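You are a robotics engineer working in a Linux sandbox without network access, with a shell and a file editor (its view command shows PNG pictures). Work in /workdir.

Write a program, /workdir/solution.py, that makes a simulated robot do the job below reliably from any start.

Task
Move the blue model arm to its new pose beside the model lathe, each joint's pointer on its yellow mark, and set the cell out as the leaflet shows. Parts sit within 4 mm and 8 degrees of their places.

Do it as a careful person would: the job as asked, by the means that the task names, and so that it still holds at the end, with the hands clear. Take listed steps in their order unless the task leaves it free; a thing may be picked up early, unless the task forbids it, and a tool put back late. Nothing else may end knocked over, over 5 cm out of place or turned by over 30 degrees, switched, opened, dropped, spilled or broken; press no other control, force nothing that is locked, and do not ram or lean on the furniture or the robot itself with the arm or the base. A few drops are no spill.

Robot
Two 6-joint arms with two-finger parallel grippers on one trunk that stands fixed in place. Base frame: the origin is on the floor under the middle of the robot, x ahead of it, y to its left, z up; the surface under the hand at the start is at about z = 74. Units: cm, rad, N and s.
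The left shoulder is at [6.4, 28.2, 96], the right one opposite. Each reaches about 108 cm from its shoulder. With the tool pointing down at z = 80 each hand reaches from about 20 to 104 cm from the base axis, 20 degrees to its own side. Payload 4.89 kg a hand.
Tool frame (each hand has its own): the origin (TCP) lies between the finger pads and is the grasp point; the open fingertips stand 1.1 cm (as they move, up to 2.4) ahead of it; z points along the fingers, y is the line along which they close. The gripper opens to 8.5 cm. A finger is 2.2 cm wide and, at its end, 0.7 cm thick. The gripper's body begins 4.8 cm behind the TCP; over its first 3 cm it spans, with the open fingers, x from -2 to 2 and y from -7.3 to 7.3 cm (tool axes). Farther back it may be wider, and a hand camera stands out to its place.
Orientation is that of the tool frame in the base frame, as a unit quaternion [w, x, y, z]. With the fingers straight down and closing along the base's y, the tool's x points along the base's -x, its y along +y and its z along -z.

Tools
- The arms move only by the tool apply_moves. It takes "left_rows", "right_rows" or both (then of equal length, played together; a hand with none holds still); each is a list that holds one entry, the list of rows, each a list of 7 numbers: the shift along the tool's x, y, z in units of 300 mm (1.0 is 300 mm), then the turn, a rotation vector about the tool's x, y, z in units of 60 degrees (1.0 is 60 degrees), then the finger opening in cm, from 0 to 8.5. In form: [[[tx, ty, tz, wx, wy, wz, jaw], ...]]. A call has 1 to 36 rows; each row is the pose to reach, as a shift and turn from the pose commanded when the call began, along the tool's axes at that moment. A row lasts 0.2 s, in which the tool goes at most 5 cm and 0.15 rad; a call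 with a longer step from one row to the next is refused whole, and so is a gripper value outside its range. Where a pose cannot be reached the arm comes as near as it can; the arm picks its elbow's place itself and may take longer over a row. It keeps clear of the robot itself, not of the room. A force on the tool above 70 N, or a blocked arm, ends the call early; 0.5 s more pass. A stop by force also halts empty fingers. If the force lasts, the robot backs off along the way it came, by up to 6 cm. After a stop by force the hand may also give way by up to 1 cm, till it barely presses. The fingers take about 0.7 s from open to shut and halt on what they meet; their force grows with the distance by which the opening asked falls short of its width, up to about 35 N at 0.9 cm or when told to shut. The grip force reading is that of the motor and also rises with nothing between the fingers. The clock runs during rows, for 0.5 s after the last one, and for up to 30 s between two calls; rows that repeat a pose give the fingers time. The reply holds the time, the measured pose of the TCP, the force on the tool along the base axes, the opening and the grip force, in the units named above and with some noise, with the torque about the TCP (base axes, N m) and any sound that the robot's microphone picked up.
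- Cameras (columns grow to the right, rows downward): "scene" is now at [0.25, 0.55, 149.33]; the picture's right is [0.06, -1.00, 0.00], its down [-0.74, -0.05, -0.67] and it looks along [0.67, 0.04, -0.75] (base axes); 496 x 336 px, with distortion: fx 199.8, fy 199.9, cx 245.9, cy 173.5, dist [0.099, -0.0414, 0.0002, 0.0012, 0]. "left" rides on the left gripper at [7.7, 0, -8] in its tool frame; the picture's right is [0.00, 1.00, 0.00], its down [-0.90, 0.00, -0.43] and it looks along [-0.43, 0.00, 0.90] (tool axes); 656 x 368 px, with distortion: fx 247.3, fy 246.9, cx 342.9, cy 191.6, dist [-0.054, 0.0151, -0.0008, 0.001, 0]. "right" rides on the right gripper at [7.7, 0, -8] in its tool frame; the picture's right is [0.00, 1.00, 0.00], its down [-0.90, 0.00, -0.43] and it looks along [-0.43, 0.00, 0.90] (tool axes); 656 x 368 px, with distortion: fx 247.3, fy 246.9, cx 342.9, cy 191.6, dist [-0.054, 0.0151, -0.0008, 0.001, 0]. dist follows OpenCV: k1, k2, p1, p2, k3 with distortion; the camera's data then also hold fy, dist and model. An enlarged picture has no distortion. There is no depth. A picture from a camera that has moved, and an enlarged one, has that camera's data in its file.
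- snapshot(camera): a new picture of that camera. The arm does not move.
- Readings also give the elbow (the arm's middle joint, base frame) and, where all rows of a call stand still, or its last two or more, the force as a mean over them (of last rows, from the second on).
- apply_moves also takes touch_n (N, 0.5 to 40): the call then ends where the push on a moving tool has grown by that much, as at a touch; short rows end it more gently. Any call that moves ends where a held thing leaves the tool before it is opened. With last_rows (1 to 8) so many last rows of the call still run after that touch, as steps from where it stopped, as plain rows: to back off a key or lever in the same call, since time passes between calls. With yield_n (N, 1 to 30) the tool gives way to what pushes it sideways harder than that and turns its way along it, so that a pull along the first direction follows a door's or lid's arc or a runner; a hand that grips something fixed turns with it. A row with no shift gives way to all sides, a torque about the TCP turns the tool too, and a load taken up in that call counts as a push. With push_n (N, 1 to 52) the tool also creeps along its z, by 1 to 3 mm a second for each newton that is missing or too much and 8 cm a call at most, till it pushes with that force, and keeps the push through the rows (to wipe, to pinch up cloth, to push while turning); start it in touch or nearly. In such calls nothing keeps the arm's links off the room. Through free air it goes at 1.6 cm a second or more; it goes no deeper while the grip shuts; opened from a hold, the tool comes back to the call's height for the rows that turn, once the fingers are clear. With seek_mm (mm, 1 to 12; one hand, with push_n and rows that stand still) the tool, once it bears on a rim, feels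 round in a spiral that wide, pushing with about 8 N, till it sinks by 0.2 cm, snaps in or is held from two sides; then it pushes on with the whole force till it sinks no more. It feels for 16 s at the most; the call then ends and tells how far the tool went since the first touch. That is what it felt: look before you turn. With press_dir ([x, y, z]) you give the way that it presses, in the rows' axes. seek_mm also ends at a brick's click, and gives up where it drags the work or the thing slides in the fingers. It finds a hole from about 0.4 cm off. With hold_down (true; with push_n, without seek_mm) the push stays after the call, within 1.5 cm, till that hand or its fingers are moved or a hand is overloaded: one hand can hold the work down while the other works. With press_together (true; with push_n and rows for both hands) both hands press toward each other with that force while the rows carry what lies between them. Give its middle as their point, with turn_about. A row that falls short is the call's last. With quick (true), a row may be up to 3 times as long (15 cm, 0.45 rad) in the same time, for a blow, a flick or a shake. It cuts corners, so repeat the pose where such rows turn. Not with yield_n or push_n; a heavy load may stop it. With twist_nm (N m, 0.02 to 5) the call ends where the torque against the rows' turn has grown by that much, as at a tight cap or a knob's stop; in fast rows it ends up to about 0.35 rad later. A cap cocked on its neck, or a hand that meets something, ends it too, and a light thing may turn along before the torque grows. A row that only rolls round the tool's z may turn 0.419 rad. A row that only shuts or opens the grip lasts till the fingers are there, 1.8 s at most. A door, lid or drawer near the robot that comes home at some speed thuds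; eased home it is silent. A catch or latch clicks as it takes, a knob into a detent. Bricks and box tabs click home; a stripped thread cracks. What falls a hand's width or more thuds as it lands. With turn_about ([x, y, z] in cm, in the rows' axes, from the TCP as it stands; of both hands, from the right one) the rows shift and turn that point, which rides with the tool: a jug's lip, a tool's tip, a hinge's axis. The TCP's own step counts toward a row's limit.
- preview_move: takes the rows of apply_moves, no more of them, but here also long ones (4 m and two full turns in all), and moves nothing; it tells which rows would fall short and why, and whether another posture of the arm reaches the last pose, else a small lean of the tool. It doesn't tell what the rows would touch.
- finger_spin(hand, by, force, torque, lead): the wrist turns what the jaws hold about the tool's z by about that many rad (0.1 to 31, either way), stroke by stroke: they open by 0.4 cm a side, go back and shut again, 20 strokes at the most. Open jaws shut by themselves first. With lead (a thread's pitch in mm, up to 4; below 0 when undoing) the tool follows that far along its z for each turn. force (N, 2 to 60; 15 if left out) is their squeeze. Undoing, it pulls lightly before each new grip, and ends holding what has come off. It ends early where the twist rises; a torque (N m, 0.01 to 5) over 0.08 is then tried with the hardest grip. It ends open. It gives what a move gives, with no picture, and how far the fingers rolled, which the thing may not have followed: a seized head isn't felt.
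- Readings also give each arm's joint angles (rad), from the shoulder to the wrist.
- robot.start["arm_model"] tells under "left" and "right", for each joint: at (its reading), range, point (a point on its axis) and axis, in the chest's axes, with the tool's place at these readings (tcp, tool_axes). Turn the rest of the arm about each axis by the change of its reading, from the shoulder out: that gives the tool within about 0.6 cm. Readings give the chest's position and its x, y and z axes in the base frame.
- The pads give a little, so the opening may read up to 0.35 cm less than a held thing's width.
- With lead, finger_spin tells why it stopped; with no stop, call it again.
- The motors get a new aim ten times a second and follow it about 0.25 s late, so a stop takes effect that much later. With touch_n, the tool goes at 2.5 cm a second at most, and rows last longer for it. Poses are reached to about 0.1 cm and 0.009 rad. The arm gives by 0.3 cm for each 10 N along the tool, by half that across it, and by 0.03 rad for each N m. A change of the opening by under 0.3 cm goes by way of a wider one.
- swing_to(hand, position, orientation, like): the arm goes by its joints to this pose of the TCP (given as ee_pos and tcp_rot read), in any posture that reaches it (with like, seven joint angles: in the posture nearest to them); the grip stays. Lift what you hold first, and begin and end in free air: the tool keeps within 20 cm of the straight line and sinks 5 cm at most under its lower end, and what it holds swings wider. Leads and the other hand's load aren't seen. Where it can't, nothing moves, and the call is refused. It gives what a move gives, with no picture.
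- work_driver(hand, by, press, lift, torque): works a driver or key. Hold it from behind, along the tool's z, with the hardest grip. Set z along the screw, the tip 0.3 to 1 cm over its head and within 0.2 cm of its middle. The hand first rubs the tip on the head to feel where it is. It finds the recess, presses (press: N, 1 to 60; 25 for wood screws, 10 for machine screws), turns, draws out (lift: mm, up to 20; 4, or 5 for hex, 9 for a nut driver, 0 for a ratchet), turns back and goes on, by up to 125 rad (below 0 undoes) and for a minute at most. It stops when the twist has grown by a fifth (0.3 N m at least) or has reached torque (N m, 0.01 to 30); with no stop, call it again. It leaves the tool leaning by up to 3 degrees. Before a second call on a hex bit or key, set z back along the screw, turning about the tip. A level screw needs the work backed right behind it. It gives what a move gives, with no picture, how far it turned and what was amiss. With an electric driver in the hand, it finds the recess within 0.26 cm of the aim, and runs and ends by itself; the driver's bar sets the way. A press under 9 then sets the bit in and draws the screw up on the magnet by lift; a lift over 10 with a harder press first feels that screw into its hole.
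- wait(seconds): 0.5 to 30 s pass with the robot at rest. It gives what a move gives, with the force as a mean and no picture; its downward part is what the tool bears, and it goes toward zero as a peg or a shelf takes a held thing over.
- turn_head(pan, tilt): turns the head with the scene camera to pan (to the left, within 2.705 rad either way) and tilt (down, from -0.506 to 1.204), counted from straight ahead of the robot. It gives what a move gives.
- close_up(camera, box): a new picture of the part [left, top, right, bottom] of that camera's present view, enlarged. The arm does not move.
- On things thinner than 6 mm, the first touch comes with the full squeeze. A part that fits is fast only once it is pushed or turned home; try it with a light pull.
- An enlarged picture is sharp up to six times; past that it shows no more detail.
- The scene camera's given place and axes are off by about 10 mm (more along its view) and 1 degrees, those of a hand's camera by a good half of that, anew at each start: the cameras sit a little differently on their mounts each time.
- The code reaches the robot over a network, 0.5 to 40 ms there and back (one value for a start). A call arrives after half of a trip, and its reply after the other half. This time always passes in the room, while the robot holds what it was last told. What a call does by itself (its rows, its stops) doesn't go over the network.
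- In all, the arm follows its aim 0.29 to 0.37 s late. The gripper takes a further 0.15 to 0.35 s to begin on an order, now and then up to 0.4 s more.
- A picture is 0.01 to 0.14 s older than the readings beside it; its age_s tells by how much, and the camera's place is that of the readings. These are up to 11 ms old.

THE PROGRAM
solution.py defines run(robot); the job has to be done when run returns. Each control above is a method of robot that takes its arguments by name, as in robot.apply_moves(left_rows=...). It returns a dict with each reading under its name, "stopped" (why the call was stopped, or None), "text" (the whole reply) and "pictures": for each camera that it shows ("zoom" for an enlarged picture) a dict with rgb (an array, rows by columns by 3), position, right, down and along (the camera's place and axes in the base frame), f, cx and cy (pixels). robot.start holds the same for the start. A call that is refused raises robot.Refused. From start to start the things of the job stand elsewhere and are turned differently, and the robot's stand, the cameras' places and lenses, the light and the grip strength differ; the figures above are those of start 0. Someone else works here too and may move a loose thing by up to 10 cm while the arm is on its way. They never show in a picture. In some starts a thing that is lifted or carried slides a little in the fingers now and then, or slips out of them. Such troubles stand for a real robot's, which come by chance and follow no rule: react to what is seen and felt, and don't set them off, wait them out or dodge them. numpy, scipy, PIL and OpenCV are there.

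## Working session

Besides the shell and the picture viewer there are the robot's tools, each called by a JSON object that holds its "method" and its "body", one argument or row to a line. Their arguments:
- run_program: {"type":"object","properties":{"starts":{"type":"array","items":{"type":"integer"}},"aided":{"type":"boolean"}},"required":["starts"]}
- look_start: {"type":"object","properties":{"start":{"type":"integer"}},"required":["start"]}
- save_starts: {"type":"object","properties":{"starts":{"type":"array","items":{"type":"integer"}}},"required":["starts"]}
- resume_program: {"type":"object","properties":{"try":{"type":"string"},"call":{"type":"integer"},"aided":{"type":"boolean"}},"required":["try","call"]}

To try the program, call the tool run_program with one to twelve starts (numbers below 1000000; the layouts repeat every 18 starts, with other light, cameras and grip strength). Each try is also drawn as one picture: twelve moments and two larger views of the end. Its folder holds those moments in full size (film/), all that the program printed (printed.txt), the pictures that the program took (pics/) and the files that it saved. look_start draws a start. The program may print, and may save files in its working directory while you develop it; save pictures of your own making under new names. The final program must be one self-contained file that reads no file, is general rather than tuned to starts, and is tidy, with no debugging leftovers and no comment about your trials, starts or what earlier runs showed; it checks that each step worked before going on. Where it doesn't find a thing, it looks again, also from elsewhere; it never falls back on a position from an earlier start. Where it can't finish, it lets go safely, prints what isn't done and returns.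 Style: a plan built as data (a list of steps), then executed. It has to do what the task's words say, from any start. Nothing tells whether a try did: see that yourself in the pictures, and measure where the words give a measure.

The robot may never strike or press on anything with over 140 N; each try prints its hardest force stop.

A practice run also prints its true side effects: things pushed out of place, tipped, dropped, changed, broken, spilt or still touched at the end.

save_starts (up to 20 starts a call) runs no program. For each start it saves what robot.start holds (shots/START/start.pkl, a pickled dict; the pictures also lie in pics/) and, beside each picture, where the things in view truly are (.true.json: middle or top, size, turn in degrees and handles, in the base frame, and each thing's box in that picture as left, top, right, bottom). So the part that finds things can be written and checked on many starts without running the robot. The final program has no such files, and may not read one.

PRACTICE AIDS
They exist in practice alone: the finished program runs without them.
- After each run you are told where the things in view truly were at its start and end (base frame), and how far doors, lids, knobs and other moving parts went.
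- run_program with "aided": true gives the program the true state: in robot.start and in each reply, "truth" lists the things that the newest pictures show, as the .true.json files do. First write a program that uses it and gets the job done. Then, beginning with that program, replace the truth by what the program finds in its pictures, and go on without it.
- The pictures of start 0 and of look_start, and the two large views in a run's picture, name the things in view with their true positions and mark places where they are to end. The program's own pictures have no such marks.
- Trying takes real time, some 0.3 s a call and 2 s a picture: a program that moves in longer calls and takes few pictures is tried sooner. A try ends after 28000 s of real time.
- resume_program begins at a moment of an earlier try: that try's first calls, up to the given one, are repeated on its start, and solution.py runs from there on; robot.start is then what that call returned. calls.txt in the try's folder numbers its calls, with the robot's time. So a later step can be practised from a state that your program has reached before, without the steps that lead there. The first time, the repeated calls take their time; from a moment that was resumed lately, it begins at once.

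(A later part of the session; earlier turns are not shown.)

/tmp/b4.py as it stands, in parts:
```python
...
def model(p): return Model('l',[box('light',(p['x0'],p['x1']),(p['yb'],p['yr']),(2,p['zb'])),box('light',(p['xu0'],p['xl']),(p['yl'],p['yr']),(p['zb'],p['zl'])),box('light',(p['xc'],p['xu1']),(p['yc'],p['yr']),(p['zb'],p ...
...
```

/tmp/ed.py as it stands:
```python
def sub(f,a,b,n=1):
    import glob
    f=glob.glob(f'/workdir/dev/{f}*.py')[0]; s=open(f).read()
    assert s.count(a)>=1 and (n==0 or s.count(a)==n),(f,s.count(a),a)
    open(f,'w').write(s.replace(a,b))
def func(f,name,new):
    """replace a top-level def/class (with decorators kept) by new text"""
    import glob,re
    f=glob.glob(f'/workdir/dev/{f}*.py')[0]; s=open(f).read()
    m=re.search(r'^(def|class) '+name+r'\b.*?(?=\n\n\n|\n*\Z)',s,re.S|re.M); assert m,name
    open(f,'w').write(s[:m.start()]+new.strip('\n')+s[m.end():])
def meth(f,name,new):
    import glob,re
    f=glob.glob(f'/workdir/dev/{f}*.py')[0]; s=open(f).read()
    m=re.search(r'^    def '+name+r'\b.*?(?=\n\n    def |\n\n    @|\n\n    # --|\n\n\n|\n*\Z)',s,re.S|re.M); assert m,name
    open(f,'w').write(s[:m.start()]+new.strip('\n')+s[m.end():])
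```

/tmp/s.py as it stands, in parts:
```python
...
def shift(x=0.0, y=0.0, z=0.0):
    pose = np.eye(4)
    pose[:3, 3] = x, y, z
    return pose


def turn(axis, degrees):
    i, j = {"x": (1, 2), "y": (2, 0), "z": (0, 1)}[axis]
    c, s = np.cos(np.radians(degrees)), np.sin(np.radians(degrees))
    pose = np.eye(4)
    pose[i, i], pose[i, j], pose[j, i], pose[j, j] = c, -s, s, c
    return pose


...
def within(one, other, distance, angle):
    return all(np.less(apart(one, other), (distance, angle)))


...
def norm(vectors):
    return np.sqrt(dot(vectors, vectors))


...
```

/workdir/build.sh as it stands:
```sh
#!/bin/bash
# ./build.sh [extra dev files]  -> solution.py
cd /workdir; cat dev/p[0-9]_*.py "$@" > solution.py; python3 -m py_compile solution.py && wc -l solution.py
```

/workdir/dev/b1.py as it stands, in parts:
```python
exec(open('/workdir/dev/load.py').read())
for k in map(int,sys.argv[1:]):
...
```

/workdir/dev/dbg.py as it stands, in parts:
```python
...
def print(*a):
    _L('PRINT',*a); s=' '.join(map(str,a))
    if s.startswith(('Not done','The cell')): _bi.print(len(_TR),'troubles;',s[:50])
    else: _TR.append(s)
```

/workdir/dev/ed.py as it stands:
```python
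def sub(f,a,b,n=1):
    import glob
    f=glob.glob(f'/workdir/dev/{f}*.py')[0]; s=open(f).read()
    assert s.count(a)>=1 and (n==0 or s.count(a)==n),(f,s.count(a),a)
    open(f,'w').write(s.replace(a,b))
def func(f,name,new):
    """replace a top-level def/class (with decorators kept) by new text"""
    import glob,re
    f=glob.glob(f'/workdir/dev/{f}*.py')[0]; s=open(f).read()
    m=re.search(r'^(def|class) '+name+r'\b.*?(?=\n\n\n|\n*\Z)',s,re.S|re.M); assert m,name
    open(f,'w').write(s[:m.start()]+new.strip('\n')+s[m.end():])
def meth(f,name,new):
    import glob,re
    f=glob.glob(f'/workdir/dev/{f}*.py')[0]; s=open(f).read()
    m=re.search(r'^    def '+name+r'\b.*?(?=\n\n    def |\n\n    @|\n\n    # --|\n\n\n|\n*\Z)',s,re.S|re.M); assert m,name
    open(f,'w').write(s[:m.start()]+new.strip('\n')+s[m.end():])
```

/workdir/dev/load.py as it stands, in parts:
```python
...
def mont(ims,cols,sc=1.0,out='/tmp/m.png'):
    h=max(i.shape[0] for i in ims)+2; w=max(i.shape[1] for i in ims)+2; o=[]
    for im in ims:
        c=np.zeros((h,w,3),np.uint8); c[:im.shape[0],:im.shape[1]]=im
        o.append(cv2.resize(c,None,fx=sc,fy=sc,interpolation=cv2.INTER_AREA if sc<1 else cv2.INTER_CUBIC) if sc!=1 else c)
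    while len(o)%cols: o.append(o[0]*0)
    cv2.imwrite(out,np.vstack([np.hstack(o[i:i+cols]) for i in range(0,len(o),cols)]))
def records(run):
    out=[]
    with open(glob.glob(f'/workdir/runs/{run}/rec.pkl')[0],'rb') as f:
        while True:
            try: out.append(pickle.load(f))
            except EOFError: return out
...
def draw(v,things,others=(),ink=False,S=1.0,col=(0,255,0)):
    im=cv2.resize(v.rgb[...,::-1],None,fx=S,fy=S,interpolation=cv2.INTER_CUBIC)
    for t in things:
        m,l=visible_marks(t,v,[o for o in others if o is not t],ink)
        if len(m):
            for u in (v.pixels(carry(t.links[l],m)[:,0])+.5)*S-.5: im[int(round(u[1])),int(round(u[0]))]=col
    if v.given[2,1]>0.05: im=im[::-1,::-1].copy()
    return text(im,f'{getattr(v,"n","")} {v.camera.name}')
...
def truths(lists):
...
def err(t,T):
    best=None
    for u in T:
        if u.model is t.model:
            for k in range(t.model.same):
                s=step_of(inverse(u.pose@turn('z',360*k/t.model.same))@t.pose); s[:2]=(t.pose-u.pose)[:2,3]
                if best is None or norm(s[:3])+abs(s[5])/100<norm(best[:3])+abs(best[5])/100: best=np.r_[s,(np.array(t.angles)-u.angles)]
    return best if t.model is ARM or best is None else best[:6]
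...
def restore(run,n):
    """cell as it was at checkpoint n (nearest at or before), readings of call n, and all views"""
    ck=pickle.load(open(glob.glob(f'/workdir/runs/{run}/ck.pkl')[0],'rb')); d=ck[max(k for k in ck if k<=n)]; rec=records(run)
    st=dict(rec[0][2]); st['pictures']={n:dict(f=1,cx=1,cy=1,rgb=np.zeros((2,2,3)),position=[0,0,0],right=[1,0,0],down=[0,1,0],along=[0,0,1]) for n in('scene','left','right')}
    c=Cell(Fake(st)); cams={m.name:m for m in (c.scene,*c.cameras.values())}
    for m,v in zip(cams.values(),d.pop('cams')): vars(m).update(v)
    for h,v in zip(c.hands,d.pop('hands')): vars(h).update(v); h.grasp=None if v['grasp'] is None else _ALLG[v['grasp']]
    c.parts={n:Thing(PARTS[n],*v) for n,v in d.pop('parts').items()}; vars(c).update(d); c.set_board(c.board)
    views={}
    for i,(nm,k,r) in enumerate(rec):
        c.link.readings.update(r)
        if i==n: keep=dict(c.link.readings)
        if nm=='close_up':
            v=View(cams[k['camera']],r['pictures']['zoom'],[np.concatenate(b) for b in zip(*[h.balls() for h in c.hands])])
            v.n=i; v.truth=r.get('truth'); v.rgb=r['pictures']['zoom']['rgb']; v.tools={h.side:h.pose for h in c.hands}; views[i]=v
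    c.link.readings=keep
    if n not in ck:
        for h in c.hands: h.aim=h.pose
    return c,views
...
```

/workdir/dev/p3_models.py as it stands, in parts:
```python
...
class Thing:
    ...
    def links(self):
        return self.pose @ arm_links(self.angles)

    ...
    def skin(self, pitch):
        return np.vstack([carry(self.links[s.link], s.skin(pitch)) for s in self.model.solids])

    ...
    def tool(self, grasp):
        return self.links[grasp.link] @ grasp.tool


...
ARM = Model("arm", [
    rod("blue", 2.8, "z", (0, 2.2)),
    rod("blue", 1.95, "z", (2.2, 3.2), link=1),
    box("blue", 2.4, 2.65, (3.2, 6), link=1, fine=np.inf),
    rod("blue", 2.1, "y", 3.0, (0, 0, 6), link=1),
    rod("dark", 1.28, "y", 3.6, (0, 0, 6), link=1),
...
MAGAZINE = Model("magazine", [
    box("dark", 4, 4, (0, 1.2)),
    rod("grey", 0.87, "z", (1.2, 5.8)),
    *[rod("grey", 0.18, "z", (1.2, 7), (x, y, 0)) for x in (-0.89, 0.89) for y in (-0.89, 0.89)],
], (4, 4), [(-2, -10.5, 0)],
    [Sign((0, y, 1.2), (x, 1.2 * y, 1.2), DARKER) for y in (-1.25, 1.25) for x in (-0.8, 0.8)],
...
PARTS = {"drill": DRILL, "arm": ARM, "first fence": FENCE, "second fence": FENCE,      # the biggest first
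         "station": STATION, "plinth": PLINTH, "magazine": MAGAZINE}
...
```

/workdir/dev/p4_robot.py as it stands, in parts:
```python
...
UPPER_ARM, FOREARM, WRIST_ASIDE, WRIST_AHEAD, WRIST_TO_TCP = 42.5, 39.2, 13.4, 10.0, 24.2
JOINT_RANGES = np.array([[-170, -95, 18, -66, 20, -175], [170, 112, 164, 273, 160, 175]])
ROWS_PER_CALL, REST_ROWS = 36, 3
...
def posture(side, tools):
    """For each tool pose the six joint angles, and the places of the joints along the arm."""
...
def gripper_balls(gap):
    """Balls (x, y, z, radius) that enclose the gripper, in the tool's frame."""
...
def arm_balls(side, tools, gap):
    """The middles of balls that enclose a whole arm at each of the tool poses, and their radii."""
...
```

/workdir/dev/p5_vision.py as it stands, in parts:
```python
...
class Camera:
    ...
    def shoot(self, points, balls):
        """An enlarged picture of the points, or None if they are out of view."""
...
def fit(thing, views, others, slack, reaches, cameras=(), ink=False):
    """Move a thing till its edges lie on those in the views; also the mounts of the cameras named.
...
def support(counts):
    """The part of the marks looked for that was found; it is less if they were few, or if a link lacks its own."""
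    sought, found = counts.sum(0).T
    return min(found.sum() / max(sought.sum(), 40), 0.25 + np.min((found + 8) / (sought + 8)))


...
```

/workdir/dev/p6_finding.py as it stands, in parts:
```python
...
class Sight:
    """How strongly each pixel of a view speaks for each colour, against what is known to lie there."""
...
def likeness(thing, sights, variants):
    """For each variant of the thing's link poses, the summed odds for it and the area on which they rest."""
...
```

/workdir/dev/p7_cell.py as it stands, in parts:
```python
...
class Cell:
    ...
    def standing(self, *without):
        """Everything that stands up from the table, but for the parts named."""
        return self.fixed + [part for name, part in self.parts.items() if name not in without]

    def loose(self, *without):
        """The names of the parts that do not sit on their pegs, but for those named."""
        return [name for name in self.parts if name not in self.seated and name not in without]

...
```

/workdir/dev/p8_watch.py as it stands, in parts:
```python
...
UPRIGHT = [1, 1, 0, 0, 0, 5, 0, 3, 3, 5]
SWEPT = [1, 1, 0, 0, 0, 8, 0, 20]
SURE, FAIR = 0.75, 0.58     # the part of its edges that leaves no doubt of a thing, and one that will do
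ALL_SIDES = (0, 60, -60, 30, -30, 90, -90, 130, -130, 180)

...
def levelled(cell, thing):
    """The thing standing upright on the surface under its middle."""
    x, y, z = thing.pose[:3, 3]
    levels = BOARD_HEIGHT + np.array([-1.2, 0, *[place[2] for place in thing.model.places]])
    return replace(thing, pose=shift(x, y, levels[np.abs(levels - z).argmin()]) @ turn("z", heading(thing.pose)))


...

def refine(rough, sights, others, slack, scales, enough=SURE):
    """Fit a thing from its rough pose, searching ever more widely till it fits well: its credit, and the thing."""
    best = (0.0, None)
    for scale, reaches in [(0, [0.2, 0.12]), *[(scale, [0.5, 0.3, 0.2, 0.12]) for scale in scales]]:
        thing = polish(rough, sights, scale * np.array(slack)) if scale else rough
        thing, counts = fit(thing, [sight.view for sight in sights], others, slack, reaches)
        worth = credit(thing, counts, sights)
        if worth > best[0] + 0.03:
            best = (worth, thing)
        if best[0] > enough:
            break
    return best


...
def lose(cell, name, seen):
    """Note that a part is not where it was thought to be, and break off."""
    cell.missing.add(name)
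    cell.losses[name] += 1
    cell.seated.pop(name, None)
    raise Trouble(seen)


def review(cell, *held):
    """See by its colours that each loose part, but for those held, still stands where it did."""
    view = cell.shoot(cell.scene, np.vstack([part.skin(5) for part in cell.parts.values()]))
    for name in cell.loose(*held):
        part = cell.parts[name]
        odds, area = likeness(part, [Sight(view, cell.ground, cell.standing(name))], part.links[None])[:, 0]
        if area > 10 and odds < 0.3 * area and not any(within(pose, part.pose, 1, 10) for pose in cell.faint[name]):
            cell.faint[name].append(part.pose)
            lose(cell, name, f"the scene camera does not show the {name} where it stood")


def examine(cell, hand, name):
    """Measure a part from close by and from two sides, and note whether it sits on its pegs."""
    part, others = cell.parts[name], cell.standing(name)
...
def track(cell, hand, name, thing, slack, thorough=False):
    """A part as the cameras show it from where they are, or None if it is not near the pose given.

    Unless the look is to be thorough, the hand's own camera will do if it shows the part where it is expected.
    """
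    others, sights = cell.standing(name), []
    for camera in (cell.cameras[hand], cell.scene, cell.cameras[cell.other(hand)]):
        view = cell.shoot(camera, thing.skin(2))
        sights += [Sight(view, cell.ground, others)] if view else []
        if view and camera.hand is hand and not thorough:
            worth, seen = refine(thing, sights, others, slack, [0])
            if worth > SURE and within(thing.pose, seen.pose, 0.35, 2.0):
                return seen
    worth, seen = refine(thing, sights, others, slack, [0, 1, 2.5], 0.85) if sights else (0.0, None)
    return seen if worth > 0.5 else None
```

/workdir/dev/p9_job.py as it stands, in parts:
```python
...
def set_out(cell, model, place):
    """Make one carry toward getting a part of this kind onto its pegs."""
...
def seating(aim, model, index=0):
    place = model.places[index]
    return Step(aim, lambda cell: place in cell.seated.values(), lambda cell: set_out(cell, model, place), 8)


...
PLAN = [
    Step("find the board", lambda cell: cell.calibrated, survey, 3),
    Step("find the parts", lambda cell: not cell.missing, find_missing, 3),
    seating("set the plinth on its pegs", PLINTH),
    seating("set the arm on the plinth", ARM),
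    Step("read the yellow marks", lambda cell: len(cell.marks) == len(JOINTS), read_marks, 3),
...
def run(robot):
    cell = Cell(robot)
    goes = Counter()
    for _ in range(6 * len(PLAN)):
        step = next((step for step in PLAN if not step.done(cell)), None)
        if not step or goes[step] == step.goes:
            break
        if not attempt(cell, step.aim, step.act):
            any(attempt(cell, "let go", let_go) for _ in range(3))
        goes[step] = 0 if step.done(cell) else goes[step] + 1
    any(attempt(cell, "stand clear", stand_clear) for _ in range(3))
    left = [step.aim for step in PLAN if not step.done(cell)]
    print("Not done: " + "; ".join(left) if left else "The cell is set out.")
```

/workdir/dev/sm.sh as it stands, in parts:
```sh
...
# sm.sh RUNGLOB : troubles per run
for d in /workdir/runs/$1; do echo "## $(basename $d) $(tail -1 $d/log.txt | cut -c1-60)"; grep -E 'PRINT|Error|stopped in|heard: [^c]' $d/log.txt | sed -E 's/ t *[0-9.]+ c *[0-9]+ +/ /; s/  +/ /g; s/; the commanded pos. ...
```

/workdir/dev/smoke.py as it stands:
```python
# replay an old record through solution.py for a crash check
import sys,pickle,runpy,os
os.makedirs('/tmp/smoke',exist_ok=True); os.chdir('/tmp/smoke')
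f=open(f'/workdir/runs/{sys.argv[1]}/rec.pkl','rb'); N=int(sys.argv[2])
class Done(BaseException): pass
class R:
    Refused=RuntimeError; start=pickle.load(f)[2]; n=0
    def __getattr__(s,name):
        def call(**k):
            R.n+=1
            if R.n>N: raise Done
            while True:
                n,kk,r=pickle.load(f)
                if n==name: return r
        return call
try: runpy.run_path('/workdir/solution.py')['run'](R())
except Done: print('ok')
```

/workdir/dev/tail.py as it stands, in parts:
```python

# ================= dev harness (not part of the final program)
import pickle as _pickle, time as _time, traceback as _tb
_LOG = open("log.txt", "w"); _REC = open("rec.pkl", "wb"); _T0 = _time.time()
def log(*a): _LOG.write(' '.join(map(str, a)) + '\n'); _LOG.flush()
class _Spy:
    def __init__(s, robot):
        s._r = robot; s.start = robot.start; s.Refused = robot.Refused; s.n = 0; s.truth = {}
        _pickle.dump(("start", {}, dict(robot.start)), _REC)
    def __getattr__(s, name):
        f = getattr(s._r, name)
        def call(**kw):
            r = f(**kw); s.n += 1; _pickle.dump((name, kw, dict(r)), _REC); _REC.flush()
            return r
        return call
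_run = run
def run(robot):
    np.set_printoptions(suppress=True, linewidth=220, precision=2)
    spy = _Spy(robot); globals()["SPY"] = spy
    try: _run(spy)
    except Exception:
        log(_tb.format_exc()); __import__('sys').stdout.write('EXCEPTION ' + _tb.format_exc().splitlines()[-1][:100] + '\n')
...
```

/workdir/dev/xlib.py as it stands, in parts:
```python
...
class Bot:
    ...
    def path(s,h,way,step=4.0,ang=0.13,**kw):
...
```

View /tmp/m.png

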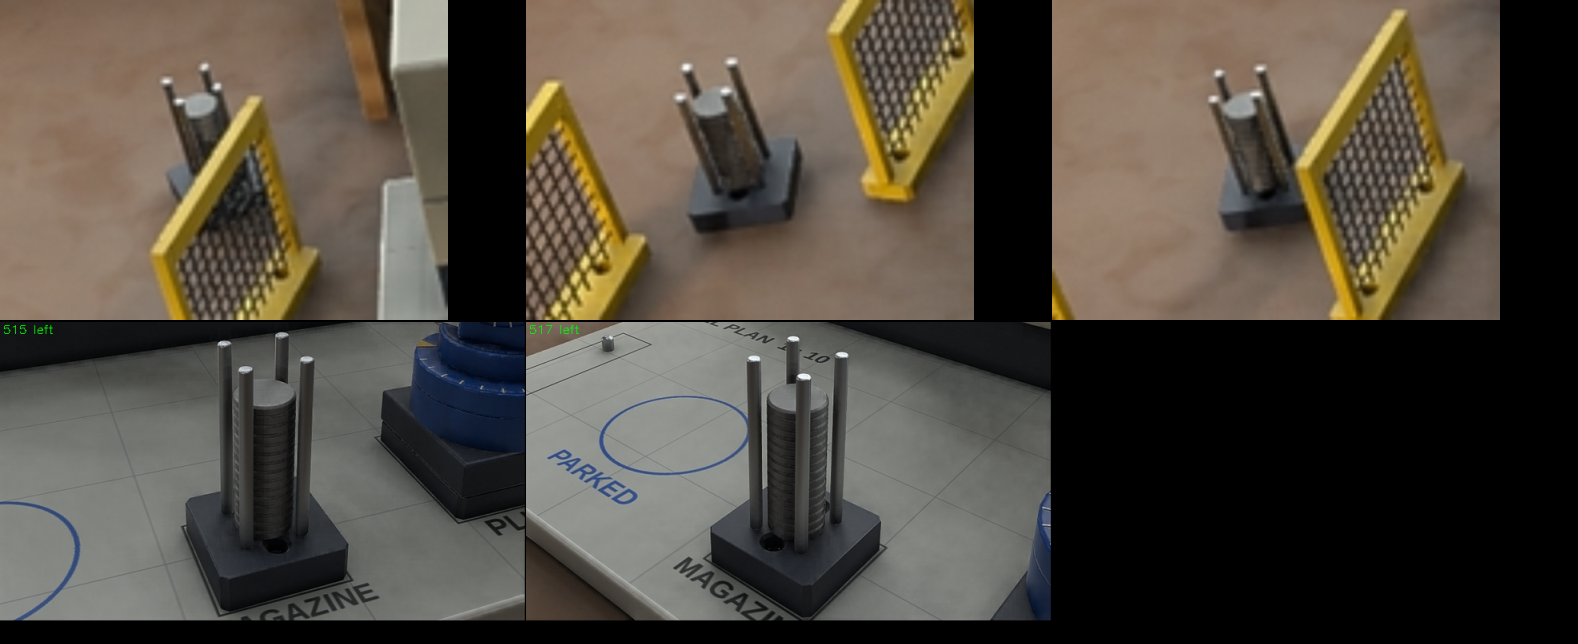

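```bash
cd /workdir; cat > /tmp/rv.py <<'E'
exec(open('/workdir/dev/load.py').read())
import re
out=[]
for run in sys.argv[1:]:
    log=open(f'/workdir/runs/{run}/log.txt').read().splitlines()
    ck=pickle.load(open(f'/workdir/runs/{run}/ck.pkl','rb'))
    c,views=restore(run,min(ck))
    for i,l in enumerate(log):
        if re.search(r'> review\s*$',l):
            n=int(l.split()[0])+1; d=ck[max(k for k in ck if k<n)]
            if n not in views: continue
            v=views[n]; parts={m:Thing(PARTS[m],*p) for m,p in d['parts'].items()}; c.parts=parts; T=truths([v.truth])
            for m,p in parts.items():
                if m in d['seated']: continue
                e=err(p,T)
                if e is None: continue
                s=[Sight(v,c.ground,c.standing(m))]
                o,a=likeness(p,s,p.links[None])[:,0]
                t,cn=fit(p,[v],c.standing(m),[.3,.3,0,0,0,2],[.3,.2,.12])
                # a stand-in for a part that has gone: the same test 6 cm aside
                ang=np.random.rand()*6.28; q=replace(p,pose=shift(6*np.cos(ang),6*np.sin(ang))@p.pose)
                o2,a2=likeness(q,s,q.links[None])[:,0]; t2,cn2=fit(q,[v],c.standing(m),[.3,.3,0,0,0,2],[.3,.2,.12])
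                out.append((run,n,p.model.name,norm(e[:2]),o,a,support(cn),cn[...,0].sum(),o2,a2,support(cn2)))
pickle.dump(out,open(f'/tmp/rv_{sys.argv[1]}.pkl','wb'))
E
R=$(ls runs | grep -E '^02[34]_'); A=$(echo "$R" | head -12 | xargs); B=$(echo "$R" | tail -12 | xargs); (OMP_NUM_THREADS=1 timeout 560 python3 /tmp/rv.py $A & OMP_NUM_THREADS=1 timeout 560 python3 /tmp/rv.py $B; wait); python3 - <<'E'
import pickle,glob,numpy as np
np.set_printoptions(precision=2,suppress=True,linewidth=200)
D=sum([pickle.load(open(f,'rb')) for f in glob.glob('/tmp/rv_*.pkl')],[])
for m in sorted({d[2] for d in D}):
    A=np.array([d[3:] for d in D if d[2]==m]); S=A[(A[:,0]<.6)&(A[:,2]>10)]; G=A[A[:,6]>10]
    q=[0,2,10,50]; print(m,len(S),'still fill',np.percentile(S[:,1]/S[:,2],q),'sup',np.percentile(S[:,3],q),'| gone fill',np.percentile(G[:,5]/G[:,6],[50,90,98,100]),'sup',np.percentile(G[:,7],[50,90,98,100]))
for d in D:
    if d[3]>.6 or (d[5]>10 and d[4]<.4*d[5] and d[1]<100): print(d[:3],np.array(d[3:8]))
E
```

```text
arm 61 still fill [1.11 1.12 1.19 1.46] sup [0.57 0.66 0.74 0.78] | gone fill [-1.09 -0.45 -0.15  0.29] sup [0.23 0.31 0.34 0.5 ]
drill 113 still fill [1.21 1.33 1.45 1.81] sup [0.82 0.84 0.87 0.94] | gone fill [-0.09  0.8   1.06  1.09] sup [0.12 0.26 0.31 0.42]
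fence 363 still fill [0.75 1.01 1.25 1.58] sup [0.67 0.7  0.76 0.84] | gone fill [-1.42 -0.6  -0.06  0.51] sup [0.26 0.46 0.59 0.66]
magazine 146 still fill [-0.26 -0.23  0.66  1.14] sup [0.55 0.59 0.69 0.86] | gone fill [-1.95 -1.35 -1.15 -1.05] sup [0.07 0.22 0.37 0.54]
plinth 29 still fill [1.72 1.74 1.77 1.85] sup [0.87 0.88 0.89 0.92] | gone fill [-1.44 -1.14 -0.84 -0.62] sup [0.15 0.23 0.27 0.3 ]
station 86 still fill [1.18 1.23 1.5  1.71] sup [0.78 0.79 0.81 0.88] | gone fill [-0.9  -0.14  0.36  0.57] sup [0.15 0.27 0.35 0.43]
('024_start92', 36, 'magazine') [  0.12  -3.42  15.16   0.65 188.  ]
('024_start92', 42, 'magazine') [  0.12  -3.76  15.41   0.68 189.  ]
('024_start92', 90, 'magazine') [  0.12  -4.    15.41   0.65 189.  ]
```

```bash
cd /workdir; python3 - <<'E'
import pickle,glob,numpy as np
np.set_printoptions(precision=2,suppress=True,linewidth=200)
D=sum([pickle.load(open(f,'rb')) for f in glob.glob('/tmp/rv_*.pkl')],[])
for m in sorted({d[2] for d in D}):
    A=np.array([d[3:] for d in D if d[2]==m]); S=A[(A[:,0]<.6)&(A[:,2]>10)]; G=A[A[:,6]>10]
    print(m,np.sort(S[:,3]+.2*S[:,1]/S[:,2])[:5],np.sort(G[:,7]+.2*G[:,5]/G[:,6])[-5:], 'small area',(A[:,2]<=10).sum())
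E
grep -h -B1 '< examine' runs/02[34]_*/log.txt | grep -v '^--' | paste - - | sed -E 's/.*sup ([0-9.]+) .*< examine (\w+).*ERR \[([^]]*)\].*/\2 \1 \3/' | grep -E '^[a-z]+ 0|^[a-z]+ 1' | python3 -c "
import sys,numpy as np,collections
np.set_printoptions(precision=2,suppress=True,linewidth=200)
D=collections.defaultdict(list)
for l in sys.stdin:
    p=l.split(); D[p[0]].append([float(x) for x in p[1:6]])
for k,A in D.items():
    A=np.array(A); print(k,len(A),'sup',np.percentile(A[:,0],[0,5,25,50]),'xy',np.percentile(np.hypot(A[:,1],A[:,2]),[50,95,100]),'yaw',np.percentile(abs(A[:,4]),[50,95,100]))
"
cat > /tmp/v5.py <<'E'
exec(open('/workdir/dev/load.py').read())
c,views=restore('024_start92',468)
V=[views[515],views[517]]; T=truths([v.truth for v in V]); others=c.standing('magazine'); sights=[Sight(v,c.ground,others) for v in V]
rough=Thing(MAGAZINE,c.board@shift(-2,-10.5,0)@turn('z',180)@shift(.17,.16,.29))
for en in (.75,.85):
    w,t=refine(levelled(c,rough),sights,others,UPRIGHT,[0],en); print(w,err(t,T))
E
python3 /tmp/v5.py
```

```text
arm [0.9  0.93 0.94 0.99 0.99] [0.2  0.21 0.25 0.29 0.55] small area 0
drill [1.16 1.17 1.18 1.19 1.19] [0.41 0.44 0.44 0.48 0.63] small area 0
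fence [0.9  0.96 0.96 0.96 0.96] [0.52 0.53 0.53 0.54 0.55] small area 0
magazine [0.6  0.6  0.62 0.62 0.63] [0.06 0.07 0.09 0.22 0.24] small area 0
plinth [1.23 1.24 1.25 1.26 1.26] [-0.06 -0.05 -0.03  0.01  0.05] small area 0
station [1.08 1.1  1.14 1.15 1.15] [0.25 0.27 0.28 0.31 0.34] small area 0
plinth 25 sup [0.94 0.95 0.98 0.99] xy [0.06 0.1  0.18] yaw [0.06 0.29 0.64]
arm 168 sup [0.76 0.8  0.84 0.86] xy [0.07 0.13 0.16] yaw [0.03 1.02 4.21]
station 48 sup [0.91 0.92 0.94 0.96] xy [0.05 0.12 0.16] yaw [0.25 0.59 0.66]
drill 59 sup [0.81 0.87 0.94 0.96] xy [0.06 0.12 0.16] yaw [0.25 0.57 0.61]
magazine 52 sup [0.76 0.94 0.96 0.97] xy [0.05 0.15 0.2 ] yaw [0.14 0.52 6.21]
fence 93 sup [0.88 0.92 0.94 0.96] xy [0.06 0.13 0.15] yaw [0.14 0.32 0.44]
0.7577160493827161 [-0.149  0.129  0.     0.     0.    -6.225]
0.9656203288490284 [-0.016  0.013  0.     0.     0.    -0.217]
```

```bash
cd /workdir; cat > /tmp/e5.py <<'E'
exec(open('/workdir/dev/ed.py').read())
sub('p8','''SURE, FAIR = 0.75, 0.58     # the part of its edges that leaves no doubt of a thing, and one that will do
''','''EXACT, SURE, FAIR = 0.85, 0.75, 0.58    # the part of a thing's edges that leaves no doubt where, or that, it is there
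''')
sub('p8','def refine(rough, sights, others, slack, scales, enough=SURE):','def refine(rough, sights, others, slack, scales):')
sub('p8','if best[0] > enough:','if best[0] > EXACT:')
sub('p8','[0, 1, 2.5], 0.85)','[0, 1, 2.5])')
func('p8','review','''
def review(cell, *held):
    """See by its colours and edges that each loose part, but for those held, still stands where it did."""
    view = cell.shoot(cell.scene, np.vstack([part.skin(5) for part in cell.parts.values()]))
    for name in cell.loose(*held):
        part, others = cell.parts[name], cell.standing(name)
        odds, area = likeness(part, [Sight(view, cell.ground, others)], part.links[None])[:, 0]
        edges = support(fit(part, [view], others, [0.3, 0.3, 0, 0, 0, 2], [0.3, 0.2, 0.12])[1])
        missed_before = any(within(pose, part.pose, 1, 181) for pose in cell.faint[name])
        if area > 10 and edges + 0.2 * odds / area < 0.55 and not missed_before:
            cell.faint[name].append(part.pose)
            lose(cell, name, f"the scene camera does not show the {name} where it stood")
''')
sub('p8','''EXACT, SURE, FAIR = 0.85, 0.75, 0.58    # the part of a thing's edges that leaves no doubt where, or that, it is there
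''','''EXACT, SURE, FAIR = 0.85, 0.75, 0.58    # the part of a thing's edges found in a close, a sure and a passable fit
''')
sub('p9','lambda cell: set_out(cell, model, place), 8)','lambda cell: set_out(cell, model, place), 14)')
sub('p9','for _ in range(6 * len(PLAN)):','for _ in range(8 * len(PLAN)):')
E
python3 /tmp/e5.py; F() { grep -v ' bo ' runs/$1/log.txt | awk -v a=$2 -v b=$3 '$1>=a && $1<=b' | sed -E 's/ t *[0-9.]+ c *[0-9]+ +/ /; s/  +/ /g; s/; the commanded pos.*//' | cut -c1-190; }; F 024_start95 98 125 | grep -v "follow_load same"; echo; F 024_start98 66 100 | grep -v credit
```

```text
 98 < credit True sup 0.79 n 288 fill [ 53.77 152.96]
 98 < credit True sup 0.80 n 286 fill [ 50.77 154.22]
 98 < credit True sup 0.62 n 281 fill [ 85.02 100.48]
 98 < credit True sup 0.55 n 284 fill [ 93.56 121.98]
 98 < track arm [-15.51 0.32 2.05] yaw 141.3 lean 0.2 [ 0. -30.23 59.72 16.15] ERR [ 0.01 0.17 -0.05 -0.72] true tilt 0 trueJ [ -0.2 -30. 60. 15.1]
 98 > carry_over right False
 99 send right 9 {} True miss [-0. -0.06 0.01] 0.2 F [-0.1 -0.4 -5.6] gap 2.08 
 100 < credit False sup 0.45 n 20 fill [ 7.09 89.24]
 100 < credit False sup 0.42 n 20 fill [11.65 89.67]
 102 < credit True sup 0.84 n 296 fill [ 88.34 184.05]
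 102 < credit True sup 0.83 n 296 fill [ 85. 184.05]
 102 < credit True sup 0.54 n 321 fill [ 99.82 119.94]
 102 < credit True sup 0.53 n 325 fill [100.91 129.06]
 102 < track arm [-13.85 -1.73 1.97] yaw 123.4 lean 0.1 [ 0. -30.23 59.72 16.15] ERR [ 0.06 0.11 -0.03 -0.65] true tilt 0 trueJ [ -0.1 -30. 60. 15.1]
 103 send right 9 {} True miss [ 0.06 -0.09 -0.05] 0.4 F [ 0. 0. -4.2] gap 2.08 
 104 < credit False sup 0.45 n 18 fill [19.02 87.97]
 104 < credit False sup 0.40 n 18 fill [18.8 87.97]
 106 < credit True sup 0.83 n 339 fill [140.73 181.29]
 106 < credit True sup 0.86 n 339 fill [140.57 181.28]
 106 < credit True sup 0.84 n 338 fill [143.4 180.13]
 106 < credit True sup 0.40 n 374 fill [ 81.59 126.15]
 106 < track arm [-11.95 -3.91 1.93] yaw 105.5 lean 0.3 [ 0. -30.23 59.72 16.15] ERR [ 0.08 0.11 -0.07 -0.55] true tilt 0 trueJ [ -0.1 -30. 60. 15.1]
 107 send right 12 {} True miss [-0. 0.01 -0.04] 0.3 F [ 0.2 -0.1 -5.7] gap 2.08 
 108 < credit False sup 0.42 n 18 fill [ 6.56 86.13]
 108 < credit False sup 0.40 n 18 fill [ 4.07 84.51]
 110 < credit True sup 0.50 n 381 fill [122.62 174.41]
 110 < credit True sup 0.48 n 381 fill [124.25 178.19]
 110 < credit True sup 0.51 n 375 fill [108.61 157.19]
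 110 < credit False sup 0.38 n 410 fill [113.68 111.32]
 110 < track None
 110 TROUBLE in follow_load the arm is no longer in the fingers as it was; they are 2.1 cm apart
 110 PRINT set the arm on the plinth: the arm is no longer in the fingers as it was; they are 2.1 cm apart
 110 > let_go
 111 send right 10 {'touch_n': 6} False miss [0.11 0.12 1.65] 0.4 F [ 0.5 0.5 -2.1] gap 2.08 stopped in row 6 (right hand): the force on the tool changed by as much as was asked
 111 > release right
 113 send right 18 {'touch_n': 12} True miss [-0.06 -0.21 0.01] 0.5 F [-0.3 -0.7 -0.8] gap 4.19 
 113 === STEP find the parts
 113 > find_missing
 119 < credit True sup 0.76 n 646 fill [276.12 187.93]
 119 === STEP set the arm on the plinth
 119 > set_out arm (7.5, -8.5, 2.2)
 120 > review
 121 > examine right arm

 68 < track plinth [ 7.38 -8.48 3.14] yaw 0.1 lean 0.6 ERR [ 0.12 0.14 -0.06 0.07] true tilt 0
 68 < follow_load same
 68 > set_down right
 69 send right 5 {} True miss [ 0.03 -0.01 0.07] 0.3 F [ 1. 0.2 -2. ] gap 5.58 
 70 send right 10 {'touch_n': 8} False miss [0.05 0.07 0.71] 0.3 F [ 1.1 0.4 -1.8] gap 5.58 stopped in row 8 (right hand): the force on the tool changed by as much as was asked
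 71 send right 5 {'push_n': 10, 'seek_mm': 4} True miss [ 0.02 -0.01 -0.04] 0.3 F [-2.7 7.5 4.8] gap 5.58 
 71 < set_down off goal [-0.08 0.07 0.37 -0.09 0.43 -0.14]
 71 > release right
 73 send right 9 {'touch_n': 12} True miss [ 0.17 -0.22 -0.37] 0.1 F [-0.6 -0.3 0.7] gap 7.62 
 73 > examine right plinth
 77 < examine plinth [ 7.45 -8.53 0. ] yaw -0.0 lean 0.0 ERR [-0.03 0.07 0. -0.05] true tilt 0 seated (7.5, -8.5, 0) doubtful False
 77 === STEP set the arm on the plinth
 77 > set_out arm (7.5, -8.5, 2.2)
 79 > review
 80 < next_carry [arm right g27 to [-10.5 -8. 0. ] -90 cost 0.2]
 80 > perform [arm right g27 to [-10.5 -8. 0. ] -90 cost 0.2]
 80 > grip right arm
 83 send right 18 {} False miss [-1.16 -3.02 0.53] 8.9 F [ 0.1 -1. -0.2] gap 7.27 
 83 TROUBLE in grip the right hand fell short of its aim
 83 PRINT set the arm on the plinth: the right hand fell short of its aim
 83 > let_go
 83 === STEP set the arm on the plinth
 83 > set_out arm (7.5, -8.5, 2.2)
 84 > review
 85 < next_carry [arm right g23 to [-10.5 -8. 0. ] -90 cost 0.3]
 85 > perform [arm right g23 to [-10.5 -8. 0. ] -90 cost 0.3]
 85 > grip right arm
 89 < track arm [0.08 1.77 0. ] yaw -74.1 lean 0.0 [ 0. -29.66 60.03 15.29] ERR [-0.13 -0.07 0. 0.9 ] true tilt 0 trueJ [ 0. -30. 60. 15.]
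 91 send right 19 {'touch_n': 12} True miss [0.07 0.06 0.08] 0.3 F [-0.5 0. -0.9] gap 7.27 
 94 < track arm [0.1 1.75 0. ] yaw -71.3 lean 0.0 [ 0. -29.66 60.03 15.29] ERR [-0.14 -0.09 0. 2.69] true tilt 0 trueJ [ 2.6 -30. 60. 17. ]
 95 send right 6 {} True miss [0.06 0.05 0.07] 0.2 F [ 0. -0.2 0. ] gap 5.59 
 96 send right 6 {} True miss [0.05 0.05 0.07] 0.2 F [-0.2 -0.6 -0.1] gap 5.59 
 96 < grip gap 5.59
 96 > review arm
 98 < track arm [0.1 1.73 0. ] yaw -71.2 lean 0.0 [ 0. -29.66 60.03 15.29] ERR [-0.16 -0.09 0. 2.74] true tilt 0 trueJ [ 2.5 -30. 60. 16.7]
 99 send right 7 {} True miss [-0.03 0.08 -0. ] 0.2 F [-0.4 -0.3 -4. ] gap 5.59 
```

```bash
cd /workdir; cat > /tmp/v6.py <<'E'
exec(open('/workdir/dev/load.py').read())
rec=records('024_start98')
for i in (81,82,83,86):
    n,k,r=rec[i]; print(i,n,len(k.get('right_rows',[[]])[0])); print('   ',[l for l in r['text'].splitlines() if not any(x in l for x in ('left_','truth','chest','picture'))][:12])
c,views=restore('024_start95',90)
mont([draw(views[n],[t for t in truths([views[n].truth]) if t.model is ARM]) for n in (108,109,110)],3,0.8)
E
python3 /tmp/v6.py | cut -c1-900
```

```text
81 apply_moves 6
    ['clock: 240.3', 'right_ee_pos: [33.92, -47.11, 109.84]', 'right_tcp_rot: [0.0, -0.001, 1.0, 0.002]', 'right_force: [0.0, 0.0, 0.6]', 'right_mean force: [0.08, -0.05, -0.06]', 'right_moment: [-0.02, 0.03, -0.02]', 'right_finger_gap: 7.27', 'right_grasp_force: 0.0', 'right_joint angles: [-0.675, -0.602, 0.0, 2.096, 1.492, 1.567, -0.677]', 'right_elbow: [-12.51, -26.71, 131.18]', "right joints allow a turn about the tool's z of: [3.665, -2.269]", 'head pan, tilt: [0.068, 0.827]']
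82 apply_moves 18
    ['clock: 244.7', 'right_ee_pos: [45.6, -19.08, 103.9]', 'right_tcp_rot: [-0.208, -0.603, 0.752, -0.169]', 'right_force: [-0.6, 0.2, 0.3]', 'right_moment: [0.03, -0.01, 0.01]', 'right_finger_gap: 7.27', 'right_grasp_force: 0.1', 'right_joint angles: [0.447, 0.141, 0.0, 1.686, 1.473, 1.99, -0.827]', 'right_elbow: [11.11, -38.66, 138.06]', "right joints allow a turn about the tool's z of: [3.84, -2.094]", 'head pan, tilt: [0.068, 0.827]']
83 apply_moves 18
    ['clock: 248.4', 'right_ee_pos: [55.89, 6.08, 98.73]', 'right_tcp_rot: [0.141, 0.835, -0.247, 0.47]', 'right_force: [0.1, -1.0, -0.2]', 'right_moment: [0.0, -0.01, -0.03]', 'right_finger_gap: 7.27', 'right_grasp_force: 0.1', 'right_joint angles: [0.871, 0.6, 0.0, 1.559, 2.356, 2.585, -1.806]', 'right_elbow: [20.99, -23.1, 130.97]', "right hand out of reach, approached as far as the arm can: row 15 (row 15: the arm would meet the robot's body; short by 0.9 cm and 0.035 rad)", "right joints allow a turn about the tool's z of: [2.443, 0.0]", 'head pan, tilt: [0.068, 0.827]']
86 apply_moves 6
    ['clock: 288.1', 'right_ee_pos: [34.09, -47.01, 109.7]', 'right_tcp_rot: [0.001, -0.001, 1.0, 0.001]', 'right_force: [1.0, 0.7, 0.0]', 'right_mean force: [0.01, 0.01, 0.08]', 'right_moment: [-0.02, 0.02, 0.01]', 'right_finger_gap: 7.27', 'right_grasp_force: 0.0', 'right_joint angles: [-0.668, -0.599, 0.0, 2.098, 1.501, 1.569, -0.668]', 'right_elbow: [-12.21, -26.39, 130.64]', "right joints allow a turn about the tool's z of: [3.665, -2.269]", 'head pan, tilt: [0.068, 0.827]']
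```

View /tmp/m.png

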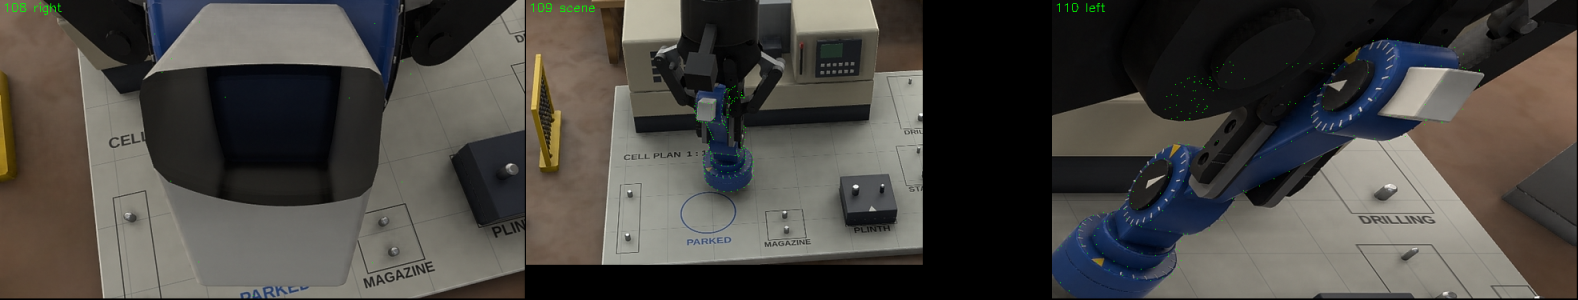

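```bash
cd /workdir; grep -l "fell short" runs/*/log.txt; cat > /tmp/v7.py <<'E'
exec(open('/workdir/dev/load.py').read())
A=[]
def selfgap(side,tool,gap):
    m,r=arm_balls(side,tool[None],gap); m=m[0]; n=len(gripper_balls(gap))
    d=cdist(m[:n],m[n:n+16])-r[:n,None]-r[n:n+16]
    return d.min(),np.unravel_index(d.argmin(),d.shape)
for run in [os.path.basename(p) for p in glob.glob('/workdir/runs/02[34]_*')]:
    for i,(n,k,r) in enumerate(records(run)):
        if n!='apply_moves': continue
        s='left' if 'left_rows' in k else 'right'; q=r[s+'_tcp_rot']; P=shift(*r[s+'_ee_pos']); P[:3,:3]=Rotation.from_quat([*q[1:],q[0]]).as_matrix()
        g,ij=selfgap(s,P,r[s+'_finger_gap']); a=posture(s,P[None])[0][0]
        A.append((g,*ij,*a,'out of reach' in r['text'],i))
        if 'out of reach' in r['text']: print(run,i,s,g,ij,a,[l for l in r['text'].splitlines() if 'out of reach' in l][0][50:])
A=np.array(A); print(A[np.argsort(A[:,0])[:25]]); print(A[np.argsort(-A[:,7])[:15]]); print(A[np.argsort(A[:,7])[:5]])
E
timeout 500 python3 /tmp/v7.py
```

```text
runs/024_start98/log.txt
024_start98 83 right 1.733428621538982 (np.int64(8), np.int64(15)) [  49.863   34.389   89.346  135.049  148.114 -103.48 ] arm can: row 15 (row 15: the arm would meet the robot's body; short by 0.9 cm and 0.035 rad)
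[[  -1.2     25.      15.      59.026   66.962   38.586   78.003  139.483  -55.359    0.     114.   ]
 [  -0.763   25.      15.      53.805   64.255   54.774   97.262  141.665  -62.834    0.     113.   ]
 [  -0.763   25.      15.      53.805   64.255   54.774   97.262  141.665  -62.834    0.     112.   ]
 [  -0.734   25.      15.      53.692   62.71    54.651   95.745  141.531  -62.995    0.     111.   ]
 [  -0.724   25.      15.      53.616   62.56    54.971   96.005  141.559  -63.109    0.     107.   ]
 [   0.893   25.      15.      50.821   58.641   66.425  114.868  144.162  -77.354    0.     105.   ]
 [   1.558   25.      15.      40.835   47.51    59.469   71.424  123.934  -37.99     0.     296.   ]
 [   1.588   25.      15.      40.902   47.592   59.3     71.252  123.843  -37.75     0.     294.   ]
 [   1.733    8.      15.      49.863   34.389   89.346  135.049  148.114 -103.48     1.      83.   ]
 [   1.915   25.      15.      42.785   50.499   43.058   56.917  122.732  -35.93     0.     288.   ]
 [   1.928   25.      15.      42.858   51.374   46.784   61.481  122.689  -35.861    0.     289.   ]
 [   1.933   25.      15.      42.886   51.267   47.185   61.761  122.672  -35.834    0.     293.   ]
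 [   2.366    8.      15.      57.382   38.868  111.155  166.743  143.331 -110.923    0.     113.   ]
 [   2.389    8.      15.      57.263   23.463  107.802  148.282  143.147 -111.287    0.     114.   ]
 [   2.397    8.      15.      56.937   38.389  112.594  170.063  142.788 -112.994    0.     111.   ]
 [   2.398    8.      15.      43.303   58.249   80.987  156.483  143.157 -110.998    0.      91.   ]
 [   2.416    8.      15.      56.92    22.638  109.514  151.162  142.697 -112.957    0.     112.   ]
 [   2.461    8.      15.      50.861   46.564  109.242  180.699  141.371 -120.95     0.     112.   ]
 [   2.592    8.      15.      43.309   58.243   81.001  156.483  143.158 -110.989    0.      96.   ]
 [   2.592    8.      15.      43.303   58.249   80.987  156.483  143.157 -110.998    0.      95.   ]
 [   2.607    8.      15.      43.346   56.2     81.608  155.214  143.05  -111.177    0.      99.   ]
 [   2.61     8.      15.      49.75    50.989   82.589  142.196  144.605 -100.328    0.      90.   ]
 [   2.627    8.      15.      49.797   51.405   81.546  140.905  144.738  -99.54     0.      88.   ]
 [   2.637    8.      15.      49.86    39.643   78.014  125.681  144.7    -99.511    0.      87.   ]
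 [   2.642    8.      15.      50.478   46.551  110.07   183.206  140.274 -122.569    0.     110.   ]]
[[   1.733    8.      15.      49.863   34.389   89.346  135.049  148.114 -103.48     1.      83.   ]
 [   3.008   26.      15.      47.332   56.54    75.556  135.938  144.755  -94.603    0.     103.   ]
 [   2.627    8.      15.      49.797   51.405   81.546  140.905  144.738  -99.54     0.      88.   ]
 [   2.637    8.      15.      49.86    39.643   78.014  125.681  144.7    -99.511    0.      87.   ]
 [   2.61     8.      15.      49.75    50.989   82.589  142.196  144.605 -100.328    0.      90.   ]
 [   0.893   25.      15.      50.821   58.641   66.425  114.868  144.162  -77.354    0.     105.   ]
 [   2.366    8.      15.      57.382   38.868  111.155  166.743  143.331 -110.923    0.     113.   ]
 [   2.592    8.      15.      43.309   58.243   81.001  156.483  143.158 -110.989    0.      96.   ]
 [   2.398    8.      15.      43.303   58.249   80.987  156.483  143.157 -110.998    0.      91.   ]
 [   2.592    8.      15.      43.303   58.249   80.987  156.483  143.157 -110.998    0.      95.   ]
 [   2.389    8.      15.      57.263   23.463  107.802  148.282  143.147 -111.287    0.     114.   ]
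 [   2.607    8.      15.      43.346   56.2     81.608  155.214  143.05  -111.177    0.      99.   ]
 [   2.397    8.      15.      56.937   38.389  112.594  170.063  142.788 -112.994    0.     111.   ]
 [   2.416    8.      15.      56.92    22.638  109.514  151.162  142.697 -112.957    0.     112.   ]
 [  -0.763   25.      15.      53.805   64.255   54.774   97.262  141.665  -62.834    0.     113.   ]]
[[   9.637   23.      15.      -4.744   27.363  131.459  151.376   32.171  -98.861    0.     166.   ]
 [   9.637   23.      15.      -4.757   27.339  131.461  151.333   32.172  -98.885    0.     168.   ]
 [   9.637   23.      15.      -4.77    27.332  131.464  151.308   32.174  -98.909    0.     169.   ]
 [   9.637   23.      15.      -4.77    27.332  131.464  151.308   32.174  -98.909    0.     170.   ]
 [   9.636   23.      15.      -4.406   30.977  122.515  144.677   32.183 -100.486    0.     179.   ]]
```

```bash
cd /workdir; cat > /tmp/e6.py <<'E'
exec(open('/workdir/dev/ed.py').read())
sub('p4','[170, 112, 164, 273, 160, 175]','[170, 112, 164, 273, 150, 175]')
E
python3 /tmp/e6.py; cat /tmp/par.sh; timeout 570 /tmp/par.sh /tmp/b1.py "8 0 1 2 3 4 5 6 7" "14 9 10 11 12 13 15 16 17"
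```

```text
#!/bin/bash
# par.sh script argsA -- argsB
s=$1; export OMP_NUM_THREADS=1 OPENBLAS_NUM_THREADS=1
python3 $s $2 > /tmp/o1 2>&1 & python3 $s $3 > /tmp/o2 2>&1; wait; cat /tmp/o1 /tmp/o2
8 [64  5] pliL0:0.8 armL23:0.9>(-10,-8) armL0:-0.6 hold0:2.5 0/2 2/2 1/5 staL0:-0.8 driR0:0.0 magL7:1.8 firL0:4.0 secL0:-1.0 61s
0 [64  5] pliL6:1.5 armL0:-0.9 hold0:2.5 0/2 4/2 2/2 1/5 staR0:0.4 driR0:0.6 magL7:2.2 firL3:4.0 secL0:-1.1 26s
1 [64 -5] pliR0:2.4 armR0:-1.0 hold0:2.5 0/2 2/2 1/5 staR2:2.3 driR0:0.8 magL4:1.1 firL0:5.7 secL0:-1.5 37s
2 [ 74 -10] pliR3:1.1 armR0:-0.0 hold0:2.5 0/2 0/2 2/2 1/5 staR0:0.6 driR0:-0.1 magL1:2.2 firL4:5.9 secL0:-1.2 31s
3 [64 10] pliL0:0.4 armL2:2.2 hold0:2.5 0/2 2/2 3/5 staR0:-0.5 driR0:-0.5 magL10:2.3 firL3:4.0 secL0:-1.0 31s
4 [64  0] pliL3:1.2 armL0:-0.3 hold0:2.5 0/2 2/2 1/5 staR0:0.3 driR0:-0.6 magL1:1.8 secL0:4.0 firL0:-1.1 26s
5 [ 74 -10] pliR0:0.0 armL2:-2.0>(-11,-8) armR0:-0.5 hold0:2.5 0/2 2/2 1/5 staR1:3.1 driR0:-0.4 magR7:1.0 firL1:5.9 secL0:-1.2 144s
6 [59 -5] pliR0:0.2 armL1:1.9 hold0:2.5 0/2 2/2 1/5 staR1:4.3 driR3:-2.2>(29,2) driR0:-0.3 magR4:1.2 firL0:4.2 secL0:-1.1 33s
7 [69 -5] pliR7:1.8 armL0:2.8 hold0:2.5 0/2 2/2 1/5 staR0:-0.1 driR3:-2.4>(37,18) driR0:0.1 magL0:3.2 firL0:4.3 secL0:-0.8 48s
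14 [79  0] pliR3:2.5 armR62:-1.8>(-10,-2) armL2:0.6 hold0:2.5 0/2 2/2 7/5 staR0:0.5 driR0:-0.8 magL4:1.4 secL3:4.8 firL0:-0.8 123s
9 [64  5] armL0:-2.4>(-1,-2) pliR9:1.7 armL0:-1.7 hold0:2.5 0/2 2/2 1/5 staR0:-0.6 driR3:1.1 magL4:0.4 firL3:4.3 secL0:-1.0 32s
10 [69 10] pliR3:0.7 armL0:0.4 hold0:2.5 0/2 2/2 3/5 staL3:0.9 driR0:-0.5 magL4:1.4 secL0:4.1 firL0:-1.3 22s
11 [59 10] pliL0:2.1 armL13:1.0 hold0:2.5 0/2 2/2 1/5 staL0:-0.9 driR0:-0.7 magL10:2.6 firL3:4.5 secL0:-1.3 31s
12 [69 -5] pliR1:1.4 armL0:0.2 hold0:2.5 0/2 2/2 1/5 staR0:-0.7 driR0:-0.1 magL4:1.3 firL3:5.0 secL0:-1.3 28s
13 [59  5] pliL3:0.7 armL1:0.2 hold0:2.5 0/2 2/2 1/5 staL0:0.2 driR3:1.1 magL7:1.2 firL0:5.0 secL0:-1.0 33s
15 [64  5] pliL0:1.0 armR116:1.2 hold0:2.5 0/2 2/2 1/5 staR0:0.1 driR0:-0.6 magL4:1.1 firL2:6.3 secL0:-1.0 36s
16 [64  0] armL0:-2.3>(-1,-2) pliL9:1.7 armL0:-1.7 hold0:2.5 0/2 2/2 1/5 staR8:1.1 driR0:0.7 magL1:2.1 firL3:4.2 secL0:-1.0 34s
17 [69 10] pliR7:2.1 armL1:-0.0 hold0:2.5 0/2 1/2 2/2 3/5 staL0:-0.2 driR0:0.3 magL1:0.5 firL0:6.1 secL0:-1.3 26s
```

```bash
cd /workdir; ./build.sh dev/dbg.py dev/tail.py; python3 dev/smoke.py 024_start101 45 2>&1 | tail -3
```

```text
2102 solution.py
ok
```

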